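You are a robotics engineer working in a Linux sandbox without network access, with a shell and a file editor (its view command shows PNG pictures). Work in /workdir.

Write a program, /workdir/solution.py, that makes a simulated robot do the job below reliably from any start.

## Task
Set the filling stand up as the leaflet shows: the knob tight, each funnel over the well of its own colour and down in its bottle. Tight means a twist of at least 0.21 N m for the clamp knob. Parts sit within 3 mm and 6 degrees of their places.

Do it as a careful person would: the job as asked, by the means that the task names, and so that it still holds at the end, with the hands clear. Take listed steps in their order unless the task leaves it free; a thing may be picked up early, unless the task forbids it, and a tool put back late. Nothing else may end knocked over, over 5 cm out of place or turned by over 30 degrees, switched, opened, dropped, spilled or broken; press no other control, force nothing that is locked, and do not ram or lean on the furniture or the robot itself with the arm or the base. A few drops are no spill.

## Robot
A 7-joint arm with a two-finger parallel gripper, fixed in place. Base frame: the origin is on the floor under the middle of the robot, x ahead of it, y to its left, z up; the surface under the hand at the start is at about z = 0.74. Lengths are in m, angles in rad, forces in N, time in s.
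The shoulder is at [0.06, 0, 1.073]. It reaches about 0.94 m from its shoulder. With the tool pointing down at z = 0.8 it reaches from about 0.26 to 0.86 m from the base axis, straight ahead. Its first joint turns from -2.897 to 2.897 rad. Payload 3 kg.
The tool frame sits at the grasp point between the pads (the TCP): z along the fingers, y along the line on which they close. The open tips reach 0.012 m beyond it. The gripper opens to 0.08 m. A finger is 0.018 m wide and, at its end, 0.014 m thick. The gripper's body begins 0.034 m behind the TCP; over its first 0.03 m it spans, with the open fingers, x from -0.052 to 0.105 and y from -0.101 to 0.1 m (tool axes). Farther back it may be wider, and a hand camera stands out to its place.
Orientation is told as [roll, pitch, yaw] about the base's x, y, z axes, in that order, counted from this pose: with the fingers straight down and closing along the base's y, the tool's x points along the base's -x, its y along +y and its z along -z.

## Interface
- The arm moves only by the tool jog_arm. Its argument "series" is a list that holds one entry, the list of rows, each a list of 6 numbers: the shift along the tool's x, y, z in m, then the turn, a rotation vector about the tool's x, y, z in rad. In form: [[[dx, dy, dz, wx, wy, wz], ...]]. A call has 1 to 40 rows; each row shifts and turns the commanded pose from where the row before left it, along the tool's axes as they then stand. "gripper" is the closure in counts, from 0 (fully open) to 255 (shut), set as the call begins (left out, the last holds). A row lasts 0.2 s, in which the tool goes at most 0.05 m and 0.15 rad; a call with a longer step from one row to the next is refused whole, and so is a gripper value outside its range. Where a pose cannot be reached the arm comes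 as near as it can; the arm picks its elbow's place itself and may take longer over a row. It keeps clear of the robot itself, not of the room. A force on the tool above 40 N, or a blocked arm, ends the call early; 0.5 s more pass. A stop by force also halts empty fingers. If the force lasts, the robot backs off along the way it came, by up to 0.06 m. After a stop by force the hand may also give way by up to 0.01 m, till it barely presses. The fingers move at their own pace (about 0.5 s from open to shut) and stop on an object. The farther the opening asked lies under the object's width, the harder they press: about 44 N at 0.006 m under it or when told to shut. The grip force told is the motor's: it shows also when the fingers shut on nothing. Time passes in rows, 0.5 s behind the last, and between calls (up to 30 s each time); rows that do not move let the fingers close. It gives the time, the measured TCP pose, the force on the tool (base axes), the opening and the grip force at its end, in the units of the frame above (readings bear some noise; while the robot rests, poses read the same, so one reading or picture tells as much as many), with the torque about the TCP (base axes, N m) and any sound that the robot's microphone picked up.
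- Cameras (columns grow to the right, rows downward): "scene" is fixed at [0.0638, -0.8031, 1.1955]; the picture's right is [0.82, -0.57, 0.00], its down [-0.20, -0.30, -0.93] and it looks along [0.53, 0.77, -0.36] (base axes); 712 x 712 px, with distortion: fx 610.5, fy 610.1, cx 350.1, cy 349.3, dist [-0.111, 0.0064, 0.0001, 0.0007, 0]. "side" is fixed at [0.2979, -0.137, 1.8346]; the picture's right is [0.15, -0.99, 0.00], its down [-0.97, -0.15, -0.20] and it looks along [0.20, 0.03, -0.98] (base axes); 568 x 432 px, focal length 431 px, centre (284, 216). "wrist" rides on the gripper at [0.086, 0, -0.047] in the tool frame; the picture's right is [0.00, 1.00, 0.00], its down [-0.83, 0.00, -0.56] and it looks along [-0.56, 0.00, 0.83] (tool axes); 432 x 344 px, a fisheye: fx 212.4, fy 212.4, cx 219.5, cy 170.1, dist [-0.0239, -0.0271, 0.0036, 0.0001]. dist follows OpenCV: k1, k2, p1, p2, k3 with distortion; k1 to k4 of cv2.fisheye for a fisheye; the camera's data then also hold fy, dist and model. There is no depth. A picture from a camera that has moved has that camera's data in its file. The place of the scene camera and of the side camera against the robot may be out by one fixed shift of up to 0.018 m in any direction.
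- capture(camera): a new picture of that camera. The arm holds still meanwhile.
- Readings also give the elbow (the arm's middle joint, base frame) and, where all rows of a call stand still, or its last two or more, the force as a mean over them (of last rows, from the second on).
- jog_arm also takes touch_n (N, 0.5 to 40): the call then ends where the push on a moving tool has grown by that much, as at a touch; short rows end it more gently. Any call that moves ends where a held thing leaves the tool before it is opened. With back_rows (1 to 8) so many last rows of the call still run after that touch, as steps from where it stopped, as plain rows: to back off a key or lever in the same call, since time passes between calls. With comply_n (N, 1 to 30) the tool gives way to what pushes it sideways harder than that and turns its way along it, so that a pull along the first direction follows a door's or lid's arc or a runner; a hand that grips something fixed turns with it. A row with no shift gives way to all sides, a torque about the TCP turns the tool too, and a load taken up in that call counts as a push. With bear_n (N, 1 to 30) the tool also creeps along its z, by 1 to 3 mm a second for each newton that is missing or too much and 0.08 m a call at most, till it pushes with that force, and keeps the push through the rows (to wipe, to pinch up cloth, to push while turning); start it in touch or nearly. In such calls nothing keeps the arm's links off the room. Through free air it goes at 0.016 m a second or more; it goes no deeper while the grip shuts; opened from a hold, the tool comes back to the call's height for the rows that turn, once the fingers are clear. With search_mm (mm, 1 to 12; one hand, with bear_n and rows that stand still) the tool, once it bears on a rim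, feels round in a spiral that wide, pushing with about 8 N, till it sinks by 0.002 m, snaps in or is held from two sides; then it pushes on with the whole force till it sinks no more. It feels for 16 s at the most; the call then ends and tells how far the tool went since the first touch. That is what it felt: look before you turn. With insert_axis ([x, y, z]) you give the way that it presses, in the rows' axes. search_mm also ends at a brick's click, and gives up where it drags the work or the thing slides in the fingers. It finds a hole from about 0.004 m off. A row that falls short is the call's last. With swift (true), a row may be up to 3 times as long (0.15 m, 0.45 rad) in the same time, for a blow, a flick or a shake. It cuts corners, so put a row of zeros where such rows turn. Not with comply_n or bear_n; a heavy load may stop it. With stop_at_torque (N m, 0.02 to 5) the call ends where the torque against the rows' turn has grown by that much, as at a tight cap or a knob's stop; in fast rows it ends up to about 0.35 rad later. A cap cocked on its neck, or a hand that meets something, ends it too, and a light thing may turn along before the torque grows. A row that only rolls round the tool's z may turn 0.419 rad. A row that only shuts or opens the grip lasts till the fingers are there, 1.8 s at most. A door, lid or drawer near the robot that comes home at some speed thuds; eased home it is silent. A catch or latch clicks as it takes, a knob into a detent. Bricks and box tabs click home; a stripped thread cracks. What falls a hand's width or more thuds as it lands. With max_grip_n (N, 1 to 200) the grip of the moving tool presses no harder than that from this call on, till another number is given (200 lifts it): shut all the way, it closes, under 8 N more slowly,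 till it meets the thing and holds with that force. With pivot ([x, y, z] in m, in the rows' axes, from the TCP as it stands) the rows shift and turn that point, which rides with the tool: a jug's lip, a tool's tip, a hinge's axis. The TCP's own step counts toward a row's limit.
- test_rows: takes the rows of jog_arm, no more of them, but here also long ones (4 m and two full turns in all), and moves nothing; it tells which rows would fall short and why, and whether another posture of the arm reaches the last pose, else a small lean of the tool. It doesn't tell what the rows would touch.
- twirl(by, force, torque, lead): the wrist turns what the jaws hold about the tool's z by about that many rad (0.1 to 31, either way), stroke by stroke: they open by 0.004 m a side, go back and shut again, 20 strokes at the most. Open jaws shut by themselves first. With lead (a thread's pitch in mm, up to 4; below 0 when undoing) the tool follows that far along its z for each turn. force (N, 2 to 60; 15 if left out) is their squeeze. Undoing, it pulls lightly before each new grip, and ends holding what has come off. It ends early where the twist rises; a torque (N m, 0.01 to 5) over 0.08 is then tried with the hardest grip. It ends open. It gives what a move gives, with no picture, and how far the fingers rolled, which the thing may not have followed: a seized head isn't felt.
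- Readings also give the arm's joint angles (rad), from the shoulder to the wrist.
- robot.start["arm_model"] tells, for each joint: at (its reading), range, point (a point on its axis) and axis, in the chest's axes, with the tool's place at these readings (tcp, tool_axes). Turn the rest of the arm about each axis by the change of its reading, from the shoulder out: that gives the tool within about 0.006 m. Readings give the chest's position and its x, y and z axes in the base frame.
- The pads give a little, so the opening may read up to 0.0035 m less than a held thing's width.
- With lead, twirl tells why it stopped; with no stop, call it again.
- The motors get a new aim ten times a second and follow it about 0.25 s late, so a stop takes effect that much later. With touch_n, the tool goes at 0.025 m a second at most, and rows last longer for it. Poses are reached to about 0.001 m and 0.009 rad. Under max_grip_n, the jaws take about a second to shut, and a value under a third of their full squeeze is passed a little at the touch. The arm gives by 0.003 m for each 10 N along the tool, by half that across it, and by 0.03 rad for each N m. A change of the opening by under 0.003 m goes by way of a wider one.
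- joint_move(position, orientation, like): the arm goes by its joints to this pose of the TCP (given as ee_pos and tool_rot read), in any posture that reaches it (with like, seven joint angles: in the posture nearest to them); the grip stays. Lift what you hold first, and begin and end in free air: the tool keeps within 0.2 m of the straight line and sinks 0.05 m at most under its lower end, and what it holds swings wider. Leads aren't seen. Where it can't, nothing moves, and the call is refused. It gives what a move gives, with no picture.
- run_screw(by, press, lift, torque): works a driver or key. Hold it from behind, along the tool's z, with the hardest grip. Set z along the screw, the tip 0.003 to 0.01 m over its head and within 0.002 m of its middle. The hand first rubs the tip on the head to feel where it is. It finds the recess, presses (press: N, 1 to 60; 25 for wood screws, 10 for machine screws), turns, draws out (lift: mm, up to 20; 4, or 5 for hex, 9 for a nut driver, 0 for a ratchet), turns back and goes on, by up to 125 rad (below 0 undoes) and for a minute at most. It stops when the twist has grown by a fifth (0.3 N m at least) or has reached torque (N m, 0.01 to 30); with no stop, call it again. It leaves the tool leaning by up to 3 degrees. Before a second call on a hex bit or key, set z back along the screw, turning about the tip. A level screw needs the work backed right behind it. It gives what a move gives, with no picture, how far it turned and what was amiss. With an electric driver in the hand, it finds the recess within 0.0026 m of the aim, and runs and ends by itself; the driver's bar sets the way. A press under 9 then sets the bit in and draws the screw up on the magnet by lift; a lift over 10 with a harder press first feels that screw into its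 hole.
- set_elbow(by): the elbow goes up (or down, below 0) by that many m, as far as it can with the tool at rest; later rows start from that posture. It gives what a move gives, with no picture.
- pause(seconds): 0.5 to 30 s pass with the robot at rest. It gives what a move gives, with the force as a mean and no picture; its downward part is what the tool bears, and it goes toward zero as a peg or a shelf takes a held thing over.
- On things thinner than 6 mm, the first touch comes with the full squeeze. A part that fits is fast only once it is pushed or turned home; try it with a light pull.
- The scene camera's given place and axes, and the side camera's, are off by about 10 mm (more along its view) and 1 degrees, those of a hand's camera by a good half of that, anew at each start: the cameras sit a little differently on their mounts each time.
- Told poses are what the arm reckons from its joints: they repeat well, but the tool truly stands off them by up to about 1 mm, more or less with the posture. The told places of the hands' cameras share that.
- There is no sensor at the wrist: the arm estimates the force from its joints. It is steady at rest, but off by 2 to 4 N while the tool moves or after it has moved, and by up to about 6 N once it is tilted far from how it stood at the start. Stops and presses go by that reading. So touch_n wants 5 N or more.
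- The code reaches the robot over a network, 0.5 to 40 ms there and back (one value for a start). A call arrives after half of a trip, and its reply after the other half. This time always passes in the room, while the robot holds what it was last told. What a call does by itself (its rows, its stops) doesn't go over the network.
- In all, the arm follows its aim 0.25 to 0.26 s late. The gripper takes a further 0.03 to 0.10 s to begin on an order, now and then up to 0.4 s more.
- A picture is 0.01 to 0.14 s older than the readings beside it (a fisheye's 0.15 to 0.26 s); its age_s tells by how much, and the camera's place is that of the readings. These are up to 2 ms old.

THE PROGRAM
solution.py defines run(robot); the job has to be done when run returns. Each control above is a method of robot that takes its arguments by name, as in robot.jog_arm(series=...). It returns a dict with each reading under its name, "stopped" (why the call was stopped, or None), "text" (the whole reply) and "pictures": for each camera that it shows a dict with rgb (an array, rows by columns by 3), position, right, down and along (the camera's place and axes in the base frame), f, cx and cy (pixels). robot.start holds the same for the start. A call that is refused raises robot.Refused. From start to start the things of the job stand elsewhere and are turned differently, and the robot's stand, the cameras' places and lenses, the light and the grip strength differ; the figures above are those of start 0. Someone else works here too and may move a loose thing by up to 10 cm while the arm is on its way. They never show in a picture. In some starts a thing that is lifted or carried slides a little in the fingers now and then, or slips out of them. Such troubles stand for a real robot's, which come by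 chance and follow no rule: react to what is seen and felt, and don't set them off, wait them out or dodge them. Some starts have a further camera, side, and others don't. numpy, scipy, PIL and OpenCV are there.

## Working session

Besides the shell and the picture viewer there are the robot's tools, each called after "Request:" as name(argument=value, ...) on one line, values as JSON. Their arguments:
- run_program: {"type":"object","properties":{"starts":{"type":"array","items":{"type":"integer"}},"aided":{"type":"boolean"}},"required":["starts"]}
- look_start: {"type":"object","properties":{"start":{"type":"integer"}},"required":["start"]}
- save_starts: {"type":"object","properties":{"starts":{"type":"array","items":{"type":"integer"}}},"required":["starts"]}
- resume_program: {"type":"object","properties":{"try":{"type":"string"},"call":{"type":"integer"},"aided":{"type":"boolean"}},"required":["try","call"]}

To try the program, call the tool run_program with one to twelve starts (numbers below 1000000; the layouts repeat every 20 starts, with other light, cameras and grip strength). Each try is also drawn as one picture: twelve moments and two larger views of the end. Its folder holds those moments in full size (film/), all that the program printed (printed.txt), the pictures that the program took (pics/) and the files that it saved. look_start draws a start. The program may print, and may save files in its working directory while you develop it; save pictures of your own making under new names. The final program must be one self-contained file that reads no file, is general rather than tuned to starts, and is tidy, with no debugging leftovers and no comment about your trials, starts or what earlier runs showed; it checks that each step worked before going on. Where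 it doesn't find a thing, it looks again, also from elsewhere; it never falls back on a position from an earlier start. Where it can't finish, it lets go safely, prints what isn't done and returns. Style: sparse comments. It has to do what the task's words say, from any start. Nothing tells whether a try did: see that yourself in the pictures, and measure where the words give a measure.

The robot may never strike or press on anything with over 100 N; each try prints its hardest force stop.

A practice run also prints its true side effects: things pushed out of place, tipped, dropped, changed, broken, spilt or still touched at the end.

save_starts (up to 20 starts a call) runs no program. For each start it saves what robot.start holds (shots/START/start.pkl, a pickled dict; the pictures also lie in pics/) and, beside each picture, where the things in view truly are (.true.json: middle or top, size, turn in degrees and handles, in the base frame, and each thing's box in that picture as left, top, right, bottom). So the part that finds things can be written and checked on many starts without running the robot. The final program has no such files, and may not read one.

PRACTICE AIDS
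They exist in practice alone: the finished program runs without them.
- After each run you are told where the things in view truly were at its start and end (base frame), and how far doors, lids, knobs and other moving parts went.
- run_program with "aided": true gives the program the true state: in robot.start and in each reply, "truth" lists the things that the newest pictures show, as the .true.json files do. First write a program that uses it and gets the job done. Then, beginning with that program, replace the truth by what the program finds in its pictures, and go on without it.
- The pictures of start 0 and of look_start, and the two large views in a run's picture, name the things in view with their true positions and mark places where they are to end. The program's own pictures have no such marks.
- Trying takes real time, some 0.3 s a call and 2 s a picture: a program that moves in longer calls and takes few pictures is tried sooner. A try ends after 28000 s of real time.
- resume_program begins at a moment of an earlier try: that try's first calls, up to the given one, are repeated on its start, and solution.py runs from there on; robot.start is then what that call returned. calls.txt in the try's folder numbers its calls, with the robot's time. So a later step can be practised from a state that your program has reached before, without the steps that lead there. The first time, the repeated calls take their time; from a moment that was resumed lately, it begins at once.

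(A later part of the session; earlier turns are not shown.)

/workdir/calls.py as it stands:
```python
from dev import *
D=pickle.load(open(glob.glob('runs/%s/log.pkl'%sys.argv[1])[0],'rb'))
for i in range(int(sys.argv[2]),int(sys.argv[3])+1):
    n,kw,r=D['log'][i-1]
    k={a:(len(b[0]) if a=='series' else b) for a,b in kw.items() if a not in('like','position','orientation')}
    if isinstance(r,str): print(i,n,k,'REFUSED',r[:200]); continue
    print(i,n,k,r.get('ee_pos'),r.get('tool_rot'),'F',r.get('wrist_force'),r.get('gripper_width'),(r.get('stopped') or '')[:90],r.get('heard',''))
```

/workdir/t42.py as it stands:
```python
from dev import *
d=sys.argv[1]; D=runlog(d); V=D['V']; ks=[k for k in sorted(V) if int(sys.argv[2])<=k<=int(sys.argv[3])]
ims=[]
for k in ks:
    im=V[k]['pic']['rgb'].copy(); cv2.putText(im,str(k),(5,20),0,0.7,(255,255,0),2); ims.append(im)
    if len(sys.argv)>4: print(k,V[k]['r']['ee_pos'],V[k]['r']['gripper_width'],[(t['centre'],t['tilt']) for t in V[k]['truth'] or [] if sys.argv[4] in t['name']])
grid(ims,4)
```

Request:
run_program(starts=[123,124,125,126,127,128,129,130,140,141,151,152])

```text
start 123: the program ran to its end; ended at 512 s after 359 calls; force stops 0; side effects: none; picture: runs/030_start123/film.png
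truly, at the start (base frame, m): filling stand middle [0.308, 0.553, 0.845], turned 137.0 degrees; funnel bridge middle [0.115, 0.78, 0.765], turned -45.0 degrees; open bottle middle [0.228, 0.776, 0.825], turned 25.0 degrees; filling funnel middle [0.547, 0.306, 0.788], turned -151.0 degrees; strainer cup middle [0.429, 0.621, 0.756], turned 49.0 degrees; open bottle middle [0.098, 0.487, 0.817], turned -179.0 degrees; filling funnel middle [0.694, 0.533, 0.78], turned -64.0 degrees; strainer cup middle [0.432, 0.32, 0.756], turned 75.0 degrees; clamp knob middle [0.595, 0.472, 0.757], turned 11.0 degrees; parts board middle [0.55, 0.451, 0.772], turned -45.0 degrees
truly, at the end (base frame, m): filling stand middle [0.308, 0.553, 0.845], turned 137.0 degrees; funnel bridge middle [-0.022, 0.599, 0.745], turned -82.0 degrees; open bottle middle [0.258, 0.601, 0.83], turned 37.0 degrees; filling funnel middle [0.547, 0.306, 0.788], turned -151.0 degrees; strainer cup middle [0.429, 0.621, 0.756], turned 49.0 degrees; open bottle middle [0.358, 0.506, 0.83], turned 150.0 degrees; filling funnel middle [0.694, 0.533, 0.78], turned -64.0 degrees; strainer cup middle [0.432, 0.32, 0.756], turned 75.0 degrees; clamp knob middle [0.595, 0.472, 0.757], turned 11.0 degrees; parts board middle [0.168, 0.833, 0.751], turned -45.0 degrees
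Stopped: the stand wasn't found. Not done: bridge, knob, funnel, cup
cpu 76 calls 359 t 512

start 124: the program ran to its end; ended at 971 s after 543 calls; force stops 0; side effects: none; picture: runs/030_start124/film.png
truly, at the start (base frame, m): filling stand middle [0.563, -0.163, 0.845], turned 159.0 degrees; funnel bridge middle [0.583, 0.12, 0.765], turned -90.0 degrees; open bottle middle [0.449, 0.158, 0.817], turned -54.0 degrees; filling funnel middle [0.719, -0.59, 0.78], turned -66.0 degrees; strainer cup middle [0.419, -0.407, 0.756], turned -43.0 degrees; open bottle middle [0.729, 0.119, 0.825], turned -179.0 degrees; filling funnel middle [0.63, -0.382, 0.788], turned 130.0 degrees; strainer cup middle [0.608, -0.508, 0.764], turned 169.0 degrees; clamp knob middle [0.732, -0.155, 0.749], turned 47.0 degrees; parts board middle [0.658, 0.12, 0.751], turned -90.0 degrees
truly, at the end (base frame, m): filling stand middle [0.563, -0.163, 0.845], turned 159.0 degrees; funnel bridge middle [0.563, -0.164, 0.932], turned 160.0 degrees; open bottle middle [0.626, -0.188, 0.83], turned -121.0 degrees; filling funnel middle [0.628, -0.187, 0.923], turned -45.0 degrees; strainer cup middle [0.627, -0.187, 0.961], turned -12.0 degrees; open bottle middle [0.499, -0.14, 0.83], turned -176.0 degrees; filling funnel middle [0.499, -0.139, 0.923], turned -158.0 degrees; strainer cup middle [0.5, -0.14, 0.961], turned -168.0 degrees; clamp knob middle [0.563, -0.163, 0.946], turned 6.0 degrees; parts board middle [0.658, -0.42, 0.772], turned -90.0 degrees
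The knob is down and bears a twist of 0.52 N m.
The stand is set up.
cpu 86 calls 543 t 972

start 125: the program ran to its end; ended at 918 s after 506 calls; force stops 0; side effects: none; picture: runs/030_start125/film.png
truly, at the start (base frame, m): filling stand middle [0.541, -0.012, 0.845], turned -15.0 degrees; funnel bridge middle [0.567, 0.254, 0.765], turned -98.0 degrees; open bottle middle [0.725, 0.066, 0.817], turned -170.0 degrees; filling funnel middle [0.836, -0.398, 0.78], turned 5.0 degrees; strainer cup middle [0.629, -0.513, 0.756], turned -6.0 degrees; open bottle middle [0.803, 0.314, 0.817], turned 122.0 degrees; filling funnel middle [0.607, -0.254, 0.788], turned 175.0 degrees; strainer cup middle [0.469, -0.167, 0.756], turned 74.0 degrees; clamp knob middle [0.584, -0.393, 0.757], turned 176.0 degrees
truly, at the end (base frame, m): filling stand middle [0.541, -0.012, 0.845], turned -15.0 degrees; funnel bridge middle [0.541, -0.012, 0.932], turned 165.0 degrees; open bottle middle [0.605, -0.029, 0.83], turned 167.0 degrees; filling funnel middle [0.476, 0.006, 0.923], turned -144.0 degrees; strainer cup middle [0.476, 0.006, 0.961], turned 41.0 degrees; open bottle middle [0.474, 0.007, 0.83], turned -161.0 degrees; filling funnel middle [0.608, -0.03, 0.923], turned -118.0 degrees; strainer cup middle [0.607, -0.03, 0.961], turned 81.0 degrees; clamp knob middle [0.541, -0.012, 0.946], turned 173.0 degrees
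The knob is down and bears a twist of 0.29 N m.
The stand is set up.
cpu 78 calls 506 t 918

start 126: the program ran to its end; ended at 951 s after 518 calls; force stops 0; side effects: none; picture: runs/030_start126/film.png
truly, at the start (base frame, m): filling stand middle [0.521, -0.205, 0.845], turned -89.0 degrees; funnel bridge middle [0.583, 0.07, 0.765], turned -90.0 degrees; open bottle middle [0.687, -0.189, 0.817], turned -6.0 degrees; filling funnel middle [0.687, -0.498, 0.788], turned -32.0 degrees; strainer cup middle [0.636, -0.34, 0.761], turned 88.0 degrees; open bottle middle [0.427, 0.024, 0.817], turned 22.0 degrees; filling funnel middle [0.721, -0.365, 0.788], turned 98.0 degrees; strainer cup middle [0.497, -0.524, 0.756], turned -24.0 degrees; clamp knob middle [0.387, -0.302, 0.749], turned 43.0 degrees
truly, at the end (base frame, m): filling stand middle [0.521, -0.205, 0.845], turned -89.0 degrees; funnel bridge middle [0.52, -0.206, 0.932], turned -89.0 degrees; open bottle middle [0.522, -0.274, 0.83], turned -38.0 degrees; filling funnel middle [0.521, -0.137, 0.923], turned 65.0 degrees; strainer cup middle [0.521, -0.273, 0.961], turned 98.0 degrees; open bottle middle [0.519, -0.136, 0.83], turned -35.0 degrees; filling funnel middle [0.522, -0.273, 0.923], turned 77.0 degrees; strainer cup middle [0.521, -0.136, 0.961], turned 9.0 degrees; clamp knob middle [0.521, -0.205, 0.946], turned 20.0 degrees; parts board middle [0.658, -0.47, 0.772], turned -90.0 degrees
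The knob is down and bears a twist of 0.68 N m.
The stand is set up.
cpu 77 calls 518 t 951

start 127: the program ran to its end; ended at 1031 s after 540 calls; force stops 0; side effects: none; picture: runs/030_start127/film.png
truly, at the start (base frame, m): filling stand middle [0.429, 0.297, 0.845], turned 41.0 degrees; funnel bridge middle [0.327, 0.568, 0.765], turned -45.0 degrees; open bottle middle [0.296, 0.811, 0.764], turned -142.0 degrees; filling funnel middle [0.652, 0.105, 0.78], turned -159.0 degrees; strainer cup middle [0.734, 0.423, 0.756], turned -41.0 degrees; open bottle middle [0.356, 0.431, 0.817], turned -32.0 degrees; filling funnel middle [0.605, 0.233, 0.788], turned 2.0 degrees; strainer cup middle [0.563, 0.487, 0.756], turned -1.0 degrees; clamp knob middle [0.706, 0.277, 0.757], turned -76.0 degrees; parts board middle [0.38, 0.621, 0.751], turned -45.0 degrees
truly, at the end (base frame, m): filling stand middle [0.43, 0.297, 0.845], turned 40.0 degrees; funnel bridge middle [0.43, 0.297, 0.932], turned -140.0 degrees; open bottle middle [0.481, 0.34, 0.83], turned -81.0 degrees; filling funnel middle [0.377, 0.254, 0.923], turned -126.0 degrees; strainer cup middle [0.378, 0.254, 0.961], turned -13.0 degrees; open bottle middle [0.38, 0.253, 0.83], turned -13.0 degrees; filling funnel middle [0.482, 0.34, 0.923], turned 21.0 degrees; strainer cup middle [0.484, 0.34, 0.961], turned 18.0 degrees; clamp knob middle [0.43, 0.297, 0.946], turned -122.0 degrees
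The knob is down and bears a twist of 0.67 N m.
The stand is set up.
cpu 111 calls 540 t 1030

start 128: the program ran to its end; ended at 1012 s after 537 calls; force stops 0; side effects: none; picture: runs/030_start128/film.png
truly, at the start (base frame, m): filling stand middle [0.439, 0.011, 0.845], turned -101.0 degrees; funnel bridge middle [0.582, 0.313, 0.765], turned -86.0 degrees; open bottle middle [0.857, 0.362, 0.764], turned 94.0 degrees; filling funnel middle [0.579, -0.209, 0.788], turned -131.0 degrees; strainer cup middle [0.59, 0.011, 0.756], turned -146.0 degrees; open bottle middle [0.711, 0.266, 0.825], turned -86.0 degrees; filling funnel middle [0.602, 0.114, 0.78], turned -144.0 degrees; strainer cup middle [0.613, -0.321, 0.764], turned 6.0 degrees; clamp knob middle [0.651, -0.251, 0.757], turned -23.0 degrees; parts board middle [0.644, -0.306, 0.772], turned -98.0 degrees
truly, at the end (base frame, m): filling stand middle [0.439, 0.011, 0.845], turned -101.0 degrees; funnel bridge middle [0.439, 0.012, 0.932], turned -101.0 degrees; open bottle middle [0.427, -0.056, 0.83], turned 165.0 degrees; filling funnel middle [0.452, 0.079, 0.923], turned -40.0 degrees; strainer cup middle [0.426, -0.054, 0.961], turned -145.0 degrees; open bottle middle [0.452, 0.078, 0.83], turned -107.0 degrees; filling funnel middle [0.426, -0.056, 0.923], turned -162.0 degrees; strainer cup middle [0.453, 0.078, 0.961], turned 47.0 degrees; clamp knob middle [0.439, 0.011, 0.946], turned -47.0 degrees
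The knob is down and bears a twist of 0.60 N m.
The stand is set up.
cpu 106 calls 537 t 1012

start 129: the program ran to its end; ended at 950 s after 532 calls; force stops 0; side effects: none; picture: runs/030_start129/film.png
truly, at the start (base frame, m): filling stand middle [0.657, 0.227, 0.845], turned -81.0 degrees; funnel bridge middle [0.562, 0.57, 0.765], turned -94.0 degrees; open bottle middle [0.685, 0.361, 0.774], turned -9.0 degrees; filling funnel middle [0.666, -0.072, 0.788], turned 89.0 degrees; strainer cup middle [0.819, -0.166, 0.756], turned 102.0 degrees; open bottle middle [0.509, 0.343, 0.817], turned -131.0 degrees; filling funnel middle [0.825, -0.044, 0.78], turned -142.0 degrees; strainer cup middle [0.593, -0.103, 0.764], turned -88.0 degrees; clamp knob middle [0.522, 0.245, 0.749], turned -146.0 degrees
truly, at the end (base frame, m): filling stand middle [0.657, 0.227, 0.845], turned -81.0 degrees; funnel bridge middle [0.656, 0.228, 0.932], turned -81.0 degrees; open bottle middle [0.666, 0.161, 0.83], turned -160.0 degrees; filling funnel middle [0.646, 0.295, 0.923], turned 175.0 degrees; strainer cup middle [0.668, 0.16, 0.961], turned 127.0 degrees; open bottle middle [0.644, 0.295, 0.83], turned -174.0 degrees; filling funnel middle [0.668, 0.16, 0.923], turned -128.0 degrees; strainer cup middle [0.646, 0.295, 0.961], turned -51.0 degrees; clamp knob middle [0.657, 0.227, 0.946], turned 166.0 degrees; leaflet middle [0.904, 0.239, 0.873], turned -91.0 degrees; parts board middle [0.658, -0.02, 0.772], turned -90.0 degrees
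The knob is down and bears a twist of 0.60 N m.
The stand is set up.
cpu 88 calls 532 t 950

start 130: the program ran to its end; ended at 959 s after 526 calls; force stops 0; side effects: none; picture: runs/030_start130/film.png
truly, at the start (base frame, m): filling stand middle [0.546, 0.437, 0.845], turned -124.0 degrees; funnel bridge middle [0.292, 0.603, 0.765], turned -45.0 degrees; open bottle middle [0.207, 0.757, 0.817], turned 133.0 degrees; filling funnel middle [0.776, 0.252, 0.788], turned 81.0 degrees; strainer cup middle [0.662, 0.232, 0.764], turned 58.0 degrees; open bottle middle [0.486, 0.565, 0.817], turned 179.0 degrees; filling funnel middle [0.628, 0.126, 0.78], turned -147.0 degrees; strainer cup middle [0.746, 0.065, 0.756], turned 80.0 degrees; clamp knob middle [0.448, 0.151, 0.749], turned -92.0 degrees; parts board middle [0.345, 0.656, 0.751], turned -45.0 degrees
truly, at the end (base frame, m): filling stand middle [0.546, 0.437, 0.845], turned -124.0 degrees; funnel bridge middle [0.546, 0.436, 0.932], turned -123.0 degrees; open bottle middle [0.586, 0.492, 0.83], turned 156.0 degrees; filling funnel middle [0.583, 0.494, 0.923], turned 104.0 degrees; strainer cup middle [0.509, 0.381, 0.961], turned 78.0 degrees; open bottle middle [0.507, 0.379, 0.83], turned 179.0 degrees; filling funnel middle [0.51, 0.38, 0.923], turned -47.0 degrees; strainer cup middle [0.584, 0.494, 0.961], turned 113.0 degrees; clamp knob middle [0.546, 0.437, 0.946], turned -103.0 degrees; parts board middle [0.727, 0.274, 0.772], turned -45.0 degrees; leaflet middle [0.679, 0.692, 0.873], turned -43.0 degrees
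The knob is down and bears a twist of 0.61 N m.
The stand is set up.
cpu 82 calls 526 t 958

start 140: the program ran to its end; ended at 962 s after 520 calls; force stops 0; side effects: none; picture: runs/030_start140/film.png
truly, at the start (base frame, m): filling stand middle [0.453, -0.059, 0.845], turned -82.0 degrees; funnel bridge middle [0.56, 0.225, 0.765], turned -58.0 degrees; open bottle middle [0.691, 0.324, 0.825], turned 180.0 degrees; filling funnel middle [0.487, -0.265, 0.78], turned -7.0 degrees; strainer cup middle [0.686, -0.211, 0.764], turned -169.0 degrees; open bottle middle [0.599, -0.011, 0.817], turned -26.0 degrees; filling funnel middle [0.425, -0.385, 0.78], turned -104.0 degrees; strainer cup middle [0.675, -0.351, 0.764], turned 74.0 degrees; clamp knob middle [0.833, -0.347, 0.749], turned 130.0 degrees; parts board middle [0.658, -0.32, 0.772], turned -90.0 degrees
truly, at the end (base frame, m): filling stand middle [0.455, -0.057, 0.845], turned -84.0 degrees; funnel bridge middle [0.455, -0.058, 0.932], turned -84.0 degrees; open bottle middle [0.463, -0.127, 0.83], turned 120.0 degrees; filling funnel middle [0.449, 0.009, 0.923], turned 24.0 degrees; strainer cup middle [0.448, 0.009, 0.961], turned -137.0 degrees; open bottle middle [0.449, 0.009, 0.83], turned -6.0 degrees; filling funnel middle [0.464, -0.125, 0.923], turned -111.0 degrees; strainer cup middle [0.462, -0.125, 0.961], turned 87.0 degrees; clamp knob middle [0.455, -0.057, 0.946], turned -10.0 degrees
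The knob is down and bears a twist of 0.65 N m.
The stand is set up.
cpu 77 calls 520 t 962

start 141: the program ran to its end; ended at 1075 s after 584 calls; force stops 0; side effects: none; picture: runs/030_start141/film.png
truly, at the start (base frame, m): filling stand middle [0.705, -0.074, 0.845], turned -98.0 degrees; funnel bridge middle [0.566, 0.21, 0.765], turned -98.0 degrees; open bottle middle [0.854, 0.29, 0.764], turned 84.0 degrees; filling funnel middle [0.82, -0.39, 0.762], turned 71.0 degrees; strainer cup middle [0.488, -0.149, 0.756], turned 66.0 degrees; open bottle middle [0.57, 0.0, 0.817], turned 150.0 degrees; filling funnel middle [0.466, -0.313, 0.78], turned 58.0 degrees; strainer cup middle [0.562, -0.384, 0.764], turned 84.0 degrees; clamp knob middle [0.614, -0.504, 0.749], turned 83.0 degrees; parts board middle [0.64, 0.199, 0.751], turned -98.0 degrees
truly, at the end (base frame, m): filling stand middle [0.705, -0.074, 0.845], turned -98.0 degrees; funnel bridge middle [0.705, -0.074, 0.932], turned -98.0 degrees; open bottle middle [0.695, -0.14, 0.83], turned -158.0 degrees; filling funnel middle [0.714, -0.006, 0.923], turned -43.0 degrees; strainer cup middle [0.715, -0.006, 0.961], turned 76.0 degrees; open bottle middle [0.714, -0.006, 0.83], turned 150.0 degrees; filling funnel middle [0.695, -0.142, 0.923], turned 85.0 degrees; strainer cup middle [0.696, -0.141, 0.961], turned 110.0 degrees; clamp knob middle [0.705, -0.074, 0.946], turned 66.0 degrees; leaflet middle [0.917, -0.056, 0.873], turned -92.0 degrees; parts board middle [0.659, -0.354, 0.772], turned -86.0 degrees
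The knob is down and bears a twist of 0.72 N m.
The stand is set up.
cpu 122 calls 584 t 1075

start 151: the program ran to its end; ended at 1025 s after 559 calls; force stops 0; side effects: none; picture: runs/030_start151/film.png
truly, at the start (base frame, m): filling stand middle [0.597, -0.09, 0.845], turned 171.0 degrees; funnel bridge middle [0.54, 0.133, 0.765], turned -82.0 degrees; open bottle middle [0.602, 0.243, 0.825], turned 14.0 degrees; filling funnel middle [0.699, -0.527, 0.788], turned -25.0 degrees; strainer cup middle [0.67, -0.365, 0.764], turned -94.0 degrees; open bottle middle [0.733, -0.066, 0.764], turned 164.0 degrees; filling funnel middle [0.531, -0.22, 0.78], turned -83.0 degrees; strainer cup middle [0.454, -0.544, 0.756], turned -91.0 degrees; clamp knob middle [0.766, -0.097, 0.749], turned -144.0 degrees; parts board middle [0.614, 0.143, 0.751], turned -82.0 degrees
truly, at the end (base frame, m): filling stand middle [0.597, -0.09, 0.845], turned 170.0 degrees; funnel bridge middle [0.597, -0.091, 0.932], turned 171.0 degrees; open bottle middle [0.665, -0.101, 0.83], turned -35.0 degrees; filling funnel middle [0.664, -0.102, 0.923], turned 6.0 degrees; strainer cup middle [0.53, -0.079, 0.961], turned -74.0 degrees; open bottle middle [0.53, -0.08, 0.83], turned -128.0 degrees; filling funnel middle [0.53, -0.078, 0.923], turned -131.0 degrees; strainer cup middle [0.663, -0.101, 0.961], turned -50.0 degrees; clamp knob middle [0.597, -0.09, 0.946], turned 157.0 degrees; parts board middle [0.614, 0.143, 0.751], turned -82.0 degrees; leaflet middle [0.913, -0.12, 0.873], turned -85.0 degrees
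The knob is down and bears a twist of 0.58 N m.
Trying again: the funnel seems to have moved
The stand is set up.
cpu 96 calls 559 t 1025

start 152: the program ran to its end; ended at 1392 s after 775 calls; force stops 0; side effects: none; picture: runs/030_start152/film.png
truly, at the start (base frame, m): filling stand middle [0.592, -0.065, 0.845], turned 86.0 degrees; funnel bridge middle [0.528, 0.273, 0.765], turned -111.0 degrees; open bottle middle [0.798, 0.177, 0.764], turned -110.0 degrees; filling funnel middle [0.888, -0.337, 0.78], turned 95.0 degrees; strainer cup middle [0.457, -0.326, 0.756], turned -14.0 degrees; open bottle middle [0.455, 0.033, 0.817], turned 96.0 degrees; filling funnel middle [0.642, -0.299, 0.788], turned 101.0 degrees; strainer cup middle [0.543, -0.496, 0.756], turned 68.0 degrees; clamp knob middle [0.479, -0.108, 0.749], turned -129.0 degrees; parts board middle [0.598, 0.247, 0.751], turned -111.0 degrees
truly, at the end (base frame, m): filling stand middle [0.592, -0.065, 0.845], turned 85.0 degrees; funnel bridge middle [0.592, -0.065, 0.932], turned -95.0 degrees; open bottle middle [0.388, -0.16, 0.764], turned 22.0 degrees; filling funnel middle [0.588, -0.133, 0.923], turned 177.0 degrees; strainer cup middle [0.588, -0.134, 0.961], turned 12.0 degrees; open bottle middle [0.597, 0.004, 0.83], turned 36.0 degrees; filling funnel middle [0.598, 0.002, 0.923], turned -15.0 degrees; strainer cup middle [0.597, 0.002, 0.961], turned 116.0 degrees; clamp knob middle [0.592, -0.065, 0.946], turned -160.0 degrees; leaflet middle [0.923, -0.068, 0.873], turned -91.0 degrees; parts board middle [0.598, 0.247, 0.751], turned -111.0 degrees
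The knob is down and bears a twist of 0.59 N m.
Trying again: the part has slipped
Trying again: the part has slipped
Trying again: the cup seems to have moved
The stand is set up.
cpu 152 calls 775 t 1392
```

```bash
cd /workdir; ./nt.sh 030_start152 60 330 190 | grep -v "^[0-9]* \(approach\|width\|at grasp\)" | head -70; echo; ./nt.sh 030_start123 170 400 210 | grep -v "^[0-9]* \(approach\|width\|at grasp\)" | head -50; cat nt.sh
```

```text
67 confirm bottle 0.44 at[0.799 0.178 0.764] t89.6; (1.3mm 0.3deg)
67 plan 1.022 None 0.355 [0.0 0.0 67.0]
82 held bottle 0.2167 0.314 0.09739 [0.13 0.73 -0.85] (0.7mm 0.5deg)
86 held bottle 0.2236 0.2889 0.03246 [0.11 0.7 -0.81] (0.8mm 0.4deg)
90 held bottle 0.1963 0.3052 0.1089 [-0.11 0.99 1.24] (1.5mm 1.8deg)
94 held bottle 0.222 0.3247 0.07906 [-0.11 0.96 1.15] (1.5mm 1.7deg)
96 put down bottle 0.44 at[0.38 0.45 0.764] t90.1; touch 18
109 confirm bottle 0.54 at[0.379 0.45 0.765] t89.7; (1.1mm 0.4deg)
109 plan 0.9705 0.063 44.71 [0.0 0.0 145.0]
125 held bottle 0.3573 0.4283 0.07099 [0.89 0.47 -0.88] (0.8mm 0.5deg)
132 held bottle 0.2534 0.3451 0.0917 [3.27 0.61 1.48] (3.5mm 1.5deg)
136 held bottle 0.2546 0.3449 0.08657 [3.15 0.62 1.48] (3.4mm 1.4deg)
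136 stand stand 0.40 at[0.591 -0.063 0.846] t0.0; (2.7mm 0.2deg)
155 held bottle 0.32 0.3904 0.07037 [1.37 0.48 2.83] (3.1mm 0.4deg)
158 held bottle 0.2601 0.3991 0.1391 [1.59 0.51 2.99] (3.5mm 0.3deg)
162 held bottle 0.2896 0.402 0.1026 [1.75 0.54 2.84] (3.4mm 0.0deg)
162 stand stand 0.44 at[0.591 -0.065 0.846] t0.0; (0.4mm 0.1deg)
163 over bottle 0.54 at[0.586 -0.132 0.857] t0.1; [0.05 0.22 27.37]
164 down 0.002373 [0.3 -1.1 0.4] touch 16
176 confirm bottle 0.25 at[0.586 -0.132 0.832] t0.0; (3.3mm 0.0deg)
176 sits bottle [0.65 0.96 3.08] 3.307e-06
187 confirm bottle 0.36 at[0.455 0.035 0.818] t0.0; (2.8mm 0.3deg)
187 plan 0.09083 0.063 5.547 [-0.3 -0.03 143.16]
202 held bottle 0.3779 0.4015 0.02363 [0.42 -0.29 0.92] (1.9mm 0.9deg)
205 held bottle 0.3046 0.4337 0.1291 [2.72 0.56 -0.18] (1.2mm 1.3deg)
209 held bottle 0.3302 0.4459 0.09584 [2.8 0.54 -0.07] (1.2mm 1.3deg)
212 held bottle 0.3313 0.3902 0.0589 [0.13 0.57 0.35] (0.7mm 0.3deg)
213 over bottle 0.36 at[0.597 0.003 0.857] t0.3; [0.17 0.64 27.7]
214 down 0.002298 [0.0 -1.4 1.1] touch 16
226 confirm bottle 0.25 at[0.597 0.004 0.834] t0.0; (4.6mm 0.0deg)
226 sits bottle [1.33 0.88 4.42] 3.415e-06
237 confirm bridge 0.84 at[0.528 0.273 0.765] t0.0; (0.2mm 0.1deg)
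237 plan 2.617e-08 0.069 1.479e-06 [0.0 0.0 5.0]
252 held bridge 0.7675 0.8093 0.04182 [0.96 0.36 -0.06] (1.0mm 0.1deg)
256 held bridge 0.7184 0.7813 0.06291 [1.16 0.51 0.39] (1.3mm 0.2deg)
260 held bridge 0.7152 0.7938 0.07406 [1.16 0.51 0.39] (1.3mm 0.2deg)
263 held bridge 0.7615 0.7902 0.02864 [-0.01 0.51 -0.0] (0.5mm 0.0deg)
264 over bridge 0.84 at[0.591 -0.064 0.966] t0.2; [-0.47 0.32 34.18]
265 down 0.003182 [0.5 -2.5 -1.2] touch 18
266 search 0.000182 stopped in row 3: it sank and bears again or is held from two sides; 
279 confirm bridge 0.76 at[0.592 -0.065 0.932] t0.0; (0.9mm 0.1deg)
279 sits bridge [0.38 -0.19 -0.18] 4.183e-06
294 confirm knob 0.79 at[0.479 -0.107 0.749] t0.0; (1.3mm 3.0deg)
294 plan 0.1128 0.0515 4.264 [0.0 -0.0 16.6]
311 held knob 0.7231 0.7288 0.005713 [1.11 0.27 -0.75] (1.4mm 0.3deg)
315 held knob 0.7317 0.7386 0.00691 [1.35 0.3 -0.99] (1.7mm 0.2deg)
318 held knob 0.7457 0.7389 -0.006766 [1.15 0.17 -0.93] (1.5mm 0.2deg)
319 over knob 0.79 at[0.593 -0.066 0.97] t0.4; [0.44 -0.75 16.3]
320 down 0.004598 [0.4 -1.9 -0.1] touch 10
321 search -0.001402 stopped in row 3: it sank and bears again or is held from two sides; 

177 confirm bridge 0.86 at[0.115 0.781 0.766] t0.0; (1.6mm 0.1deg)
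177 plan 0.2119 0.069 15 [0.0 0.0 5.0]
193 held bridge 0.5874 0.6841 0.0967 [0.67 1.0 -0.08] (1.2mm 0.2deg)
197 held bridge 0.5932 0.6939 0.09374 [0.66 0.98 -0.08] (1.2mm 0.2deg)
201 held bridge 0.5588 0.6345 0.07571 [0.29 1.05 -0.12] (1.1mm 0.0deg)
205 held bridge 0.5576 0.6156 0.0555 [-0.01 1.0 0.0] (1.0mm 0.0deg)
229 pool stand 0.55 at[0.308 0.554 0.846] t0.0; stand 0.55 at[0.308 0.554 0.846] t0.0; stand 0.15 at[0.263 0.533 0.846] t0.0;
229 find again stand 0.22 stand 0.55 at[0.308 0.554 0.846] t0.0;
284 find again stand inf stand 0.73 at[0.307 0.554 0.845] t0.0;
333 KEYS out of reach approached as far as the arm can=row 12 (row 12: the arm
335 find again stand inf stand 0.62 at[0.308 0.554 0.845] t0.0;
347 PRINT Stopped: the stand wasn't found. Not done: bridge knob funnel cup
350 held bridge 0.4881 0.5888 0.1007 [0.1 0.96 -0.31] (1.0mm 0.1deg)
354 held bridge 0.4936 0.5949 0.09533 [0.11 0.99 -0.29] (1.0mm 0.1deg)
356 put down bridge 0.86 at[-0.023 0.601 0.756] t17.6; None
359 PRINT cpu 76 calls 359 t 512
#!/bin/sh
# nt.sh run from to
awk -v a=${2:-0} -v b=${3:-99999} '$1>=a && $1<=b' runs/$1/notes.txt | grep -v "stand stand 0.[5-9]\|at grasp\|survey\|pool funnel\|mount\| width\|KEYS the tool" | sed 's/stopped in row \([0-9]*\): the force on the tool changed.*/touch \1/; s/err\[/[/g; s/, / /g' | cut -c1-${4:-150}
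```

View /workdir/runs/030_start152/film.png

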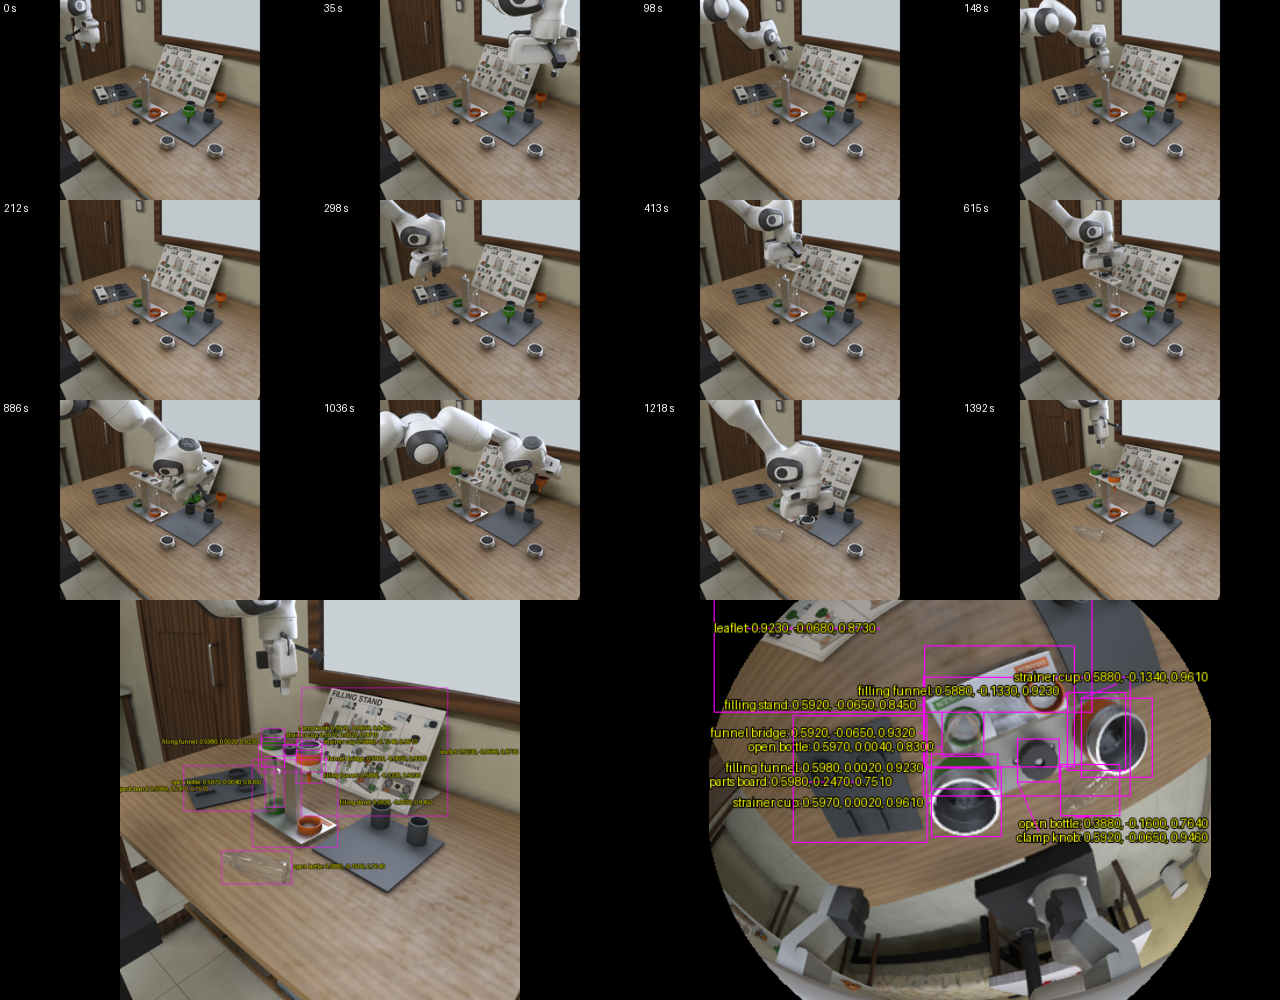

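```bash
cd /workdir && ./nt.sh 030_start152 380 780 190 | grep -v "^[0-9]* \(width\|at grasp\)" | cut -c1-170 | head -90
```

```text
384 confirm funnel 0.83 at[0.642 -0.299 0.788] t0.0; (1.1mm 0.1deg)
384 plan 0.0216 0.0995 0 [0.0 0.0 74.2]
388 approach funnel 0.84 at[0.642 -0.299 0.788] t0.0; 0.8193 0.9955 (0.2mm 0.0deg)
391 approach funnel 0.83 at[0.642 -0.299 0.788] t0.0; 0.813 0.9954 (0.2mm 0.0deg)
398 PRINT Trying again: the part has slipped
411 confirm funnel 0.08 at[0.677 -0.294 0.779] t0.2; (35.7mm 0.2deg)
426 find again funnel 0.22 funnel 0.64 at[0.674 -0.287 0.768] t67.7;
436 confirm funnel 0.75 at[0.674 -0.288 0.768] t67.1; (1.1mm 0.6deg)
436 plan 2.108 None 30.08 [-30.19 -12.05 67.0]
440 approach funnel 0.75 at[0.674 -0.288 0.768] t67.1; 0.7473 0.8565 (0.2mm 0.0deg)
443 approach funnel 0.75 at[0.674 -0.288 0.768] t67.1; 0.7038 0.8089 (0.2mm 0.0deg)
451 held funnel 0.6831 0.7045 0.02136 [0.49 0.43 0.27] (0.7mm 5.5deg)
454 held funnel 0.7319 0.743 0.01104 [-0.08 0.28 0.79] (0.8mm 4.3deg)
456 put down funnel 0.75 at[0.362 -0.471 0.763] t72.5; touch 17
470 confirm funnel 0.72 at[0.357 -0.463 0.76] t67.0; (9.1mm 9.0deg)
470 plan 0.656 0.0995 21.95 [-0.0 0.0 67.0]
474 approach funnel 0.74 at[0.357 -0.463 0.76] t66.9; 0.7752 0.9784 (0.2mm 0.0deg)
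477 approach funnel 0.78 at[0.357 -0.463 0.76] t66.7; 0.8131 0.9951 (0.4mm 0.3deg)
485 held funnel 0.7163 0.7353 0.019 [0.51 0.45 -0.15] (0.7mm 0.1deg)
492 held funnel 0.4921 0.7321 0.24 [2.16 0.5 1.22] (2.4mm 0.2deg)
496 held funnel 0.5098 0.7569 0.2391 [2.26 0.55 1.2] (2.5mm 0.1deg)
499 held funnel 0.7385 0.7571 0.0186 [-0.11 0.54 0.04] (0.6mm 0.0deg)
500 over funnel 0.72 at[0.597 0.003 0.988] t0.3; [0.07 -0.28 64.81]
501 down 0.0002086 [0.4 -0.8 0.1] touch 35
514 confirm funnel 0.80 at[0.597 0.003 0.923] t0.0; (0.4mm 0.0deg)
514 sits funnel [-0.04 0.04 -0.33] 4.598e-06
527 confirm funnel 0.83 at[0.888 -0.336 0.78] t0.0; (2.0mm 0.2deg)
527 plan 2.297 0.0995 45 [0.0 0.0 77.8]
531 approach funnel 0.84 at[0.888 -0.336 0.78] t0.0; 0.7914 0.9955 (0.1mm 0.0deg)
534 approach funnel 0.83 at[0.888 -0.336 0.78] t0.0; 0.8284 0.8856 (0.2mm 0.0deg)
542 held funnel 0.1294 0.6791 0.5497 [8.07 1.52 7.04] (10.8mm 0.9deg)
546 held funnel 0.09464 0.7047 0.5606 [7.86 1.59 7.11] (10.7mm 1.1deg)
548 KEYS heard=thud
549 PRINT Trying again: the part has slipped
563 confirm funnel 0.00 at[0.592 -0.135 0.764] t0.1; (16.9mm 0.1deg)
579 find again funnel 0.22 funnel 0.63 at[0.738 -0.072 0.759] t67.2;
592 confirm funnel 0.76 at[0.737 -0.073 0.759] t66.9; (0.9mm 0.8deg)
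592 plan 0.7137 0.0995 22.52 [-0.09 -0.02 67.32]
597 approach funnel 0.77 at[0.737 -0.073 0.76] t67.1; 0.7632 0.8524 (0.4mm 0.3deg)
600 approach funnel 0.78 at[0.737 -0.073 0.76] t67.2; 0.7087 0.8671 (0.2mm 0.1deg)
608 held funnel 0.6235 0.6199 -0.003576 [-0.77 -0.09 0.33] (0.8mm 0.0deg)
613 held funnel 0.5534 0.5886 0.03521 [-1.55 0.21 0.75] (1.9mm 0.3deg)
616 held funnel 0.5527 0.5798 0.02715 [-1.44 0.47 0.71] (1.9mm 0.3deg)
617 over funnel 0.76 at[0.586 -0.132 0.987] t0.1; [-0.44 0.66 63.75]
618 down -0.001052 [1.8 -0.7 -0.1] touch 36
630 confirm funnel 0.81 at[0.586 -0.131 0.923] t0.0; (1.1mm 0.0deg)
630 sits funnel [1.24 0.81 -0.2] 4.83e-06
642 confirm cup 0.81 at[0.457 -0.326 0.756] t0.0; (1.6mm 1.8deg)
642 plan 0.1198 0.066 1.479e-06 [0.0 0.0 33.6]
647 approach cup 0.82 at[0.457 -0.326 0.756] t0.0; 0.7863 0.9935 (0.1mm 0.0deg)
650 approach cup 0.78 at[0.457 -0.326 0.757] t0.0; 0.6547 0.9937 (0.1mm 0.0deg)
658 held cup 0.7247 0.7154 -0.009308 [-1.16 0.33 0.36] (1.5mm 0.7deg)
662 held cup 0.6572 0.6525 -0.004743 [-0.73 0.13 0.13] (0.9mm 0.6deg)
665 held cup 0.65 0.6569 0.00693 [-1.19 0.24 0.37] (1.5mm 0.8deg)
666 over cup 0.81 at[0.587 -0.134 0.994] t0.2; [0.32 -0.55 31.56]
667 down -0.0006389 [1.0 -0.7 0.3] touch 19
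679 confirm cup 0.78 at[0.588 -0.134 0.962] t0.0; (1.1mm 0.0deg)
679 sits cup [-1.21 -0.99 -0.42] 4.676e-06
689 confirm cup 0.80 at[0.543 -0.495 0.756] t0.0; (1.6mm 0.8deg)
689 plan 0.1198 0.066 0 [0.0 0.0 33.6]
693 approach cup 0.81 at[0.543 -0.495 0.756] t0.0; 0.8082 0.9935 (0.1mm 0.0deg)
696 approach cup 0.60 at[0.543 -0.495 0.756] t0.0; 0.01975 0.9937 (0.2mm 0.0deg)
696 PRINT Trying again: the cup seems to have moved
709 confirm cup 0.14 at[0.525 -0.462 0.762] t7.2; (38.2mm 7.2deg)
724 pool cup 0.78 at[0.475 -0.478 0.755] t0.2; cup 0.08 at[0.622 -0.664 0.761] t12.3; cup 0.05 at[0.441 -0.525 0.764] t6.0; cup 0.04 at[0.525 -0.491 0.762] t3.2;
724 find again cup 0.22 cup 0.78 at[0.475 -0.478 0.755] t0.2;
735 confirm cup 0.76 at[0.474 -0.478 0.756] t0.0; (1.1mm 0.2deg)
735 plan 0.1198 0.066 0 [0.0 0.0 33.6]
741 approach cup 0.78 at[0.475 -0.478 0.756] t0.0; 0.7872 0.9935 (0.1mm 0.0deg)
744 approach cup 0.78 at[0.475 -0.479 0.756] t0.0; 0.6947 0.9937 (0.1mm 0.0deg)
752 held cup 0.7257 0.7219 -0.003819 [-0.98 0.44 0.37] (1.3mm 0.7deg)
758 held cup 0.6646 0.6734 0.008796 [-0.76 0.58 0.28] (1.1mm 0.3deg)
761 held cup 0.6674 0.6729 0.005482 [-0.89 0.58 0.34] (1.2mm 0.4deg)
762 over cup 0.76 at[0.598 0.003 0.993] t0.0; [-0.2 0.47 31.32]
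763 down -0.0005778 [1.2 -1.3 0.5] touch 19
775 confirm cup 0.78 at[0.597 0.003 0.962] t0.0; (0.5mm 0.0deg)
775 sits cup [-0.3 -0.34 -0.28] 4.518e-06
775 PRINT The stand is set up.
775 PRINT cpu 152 calls 775 t 1392
```

```bash
cd /workdir && export OMP_NUM_THREADS=1 OPENBLAS_NUM_THREADS=1 && python3 calls.py 030_start152 534 552 | cut -c1-220; python3 t42.py 030_start152 542 579
```

```text
534 capture {'camera': 'wrist'} None None F None None  
535 jog_arm {'series': 10, 'touch_n': 9} [0.8884, -0.3364, 0.8182] [-0.007, -0.789, 0.15] F [1.3, -0.5, -1.3] 0.0729  
536 jog_arm {'series': 1, 'gripper': 255, 'max_grip_n': 6} [0.8879, -0.3357, 0.818] [-0.005, -0.787, 0.15] F [0.1, -1.7, -1.4] 0.0559  
537 jog_arm {'series': 1, 'gripper': 255, 'max_grip_n': 6} [0.8879, -0.3358, 0.8182] [-0.005, -0.787, 0.15] F [0.1, -1.6, -1.7] 0.0559  
538 jog_arm {'series': 1, 'gripper': 255, 'max_grip_n': 30} [0.8879, -0.3357, 0.8182] [-0.005, -0.787, 0.15] F [0.1, -1.8, -1.5] 0.0555  
539 jog_arm {'series': 5, 'touch_n': 12} [0.889, -0.3359, 0.8374] [0.005, -0.786, 0.131] F [-0.6, -1.0, -2.1] 0.054  
540 jog_arm {'series': 17, 'touch_n': 20} [0.8577, -0.3394, 0.9114] [0.005, -0.786, 0.131] F [1.3, -0.1, -0.1] 0.054  
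541 pause {'seconds': 0.5} [0.8578, -0.3394, 0.9112] [0.005, -0.786, 0.131] F [0.9, -0.1, -0.5] 0.054  
542 capture {'camera': 'wrist'} None None F None None  
543 jog_arm {'series': 2, 'touch_n': 9} [0.8574, -0.3397, 0.9357] [0.005, -0.786, 0.131] F [-0.8, -1.0, -1.2] 0.054  
544 pause {'seconds': 0.5} [0.8574, -0.3398, 0.9358] [0.005, -0.786, 0.131] F [-1.1, -1.7, -1.9] 0.054  
545 capture {'camera': 'wrist'} None None F None None  
546 jog_arm {'series': 2, 'touch_n': 9} [0.8576, -0.3396, 0.9114] [-0.005, -0.791, 0.138] F [-0.1, -0.8, -0.3] 0.054  
547 joint_move {} [0.7532, -0.2344, 1.0008] [-0.012, -0.651, 0.693] F [1.1, -1.9, -1.1] 0.054  
548 joint_move {} [0.5873, -0.1314, 1.0716] [0.003, -0.766, 1.117] F [1.0, -1.6, -2.4] 0.0303 the held thing left the tool; the commanded pose is now the measured one thud
549 pause {'seconds': 1} [0.5872, -0.1313, 1.0718] [0.001, -0.766, 1.117] F [0.9, -1.8, -1.5] 0.0  
550 jog_arm {'series': 1, 'gripper': 0} [0.5872, -0.1313, 1.0718] [0.001, -0.766, 1.117] F [0.7, -1.4, -1.2] 0.0799  
551 joint_move {} [0.6085, -0.1926, 0.9617] [0.002, -0.002, 1.85] F [0.6, -1.5, -1.3] 0.0799  
552 pause {'seconds': 0.5} [0.6085, -0.1926, 0.962] [0.002, -0.002, 1.846] F [0.1, -2.2, -0.8] 0.0799  
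```

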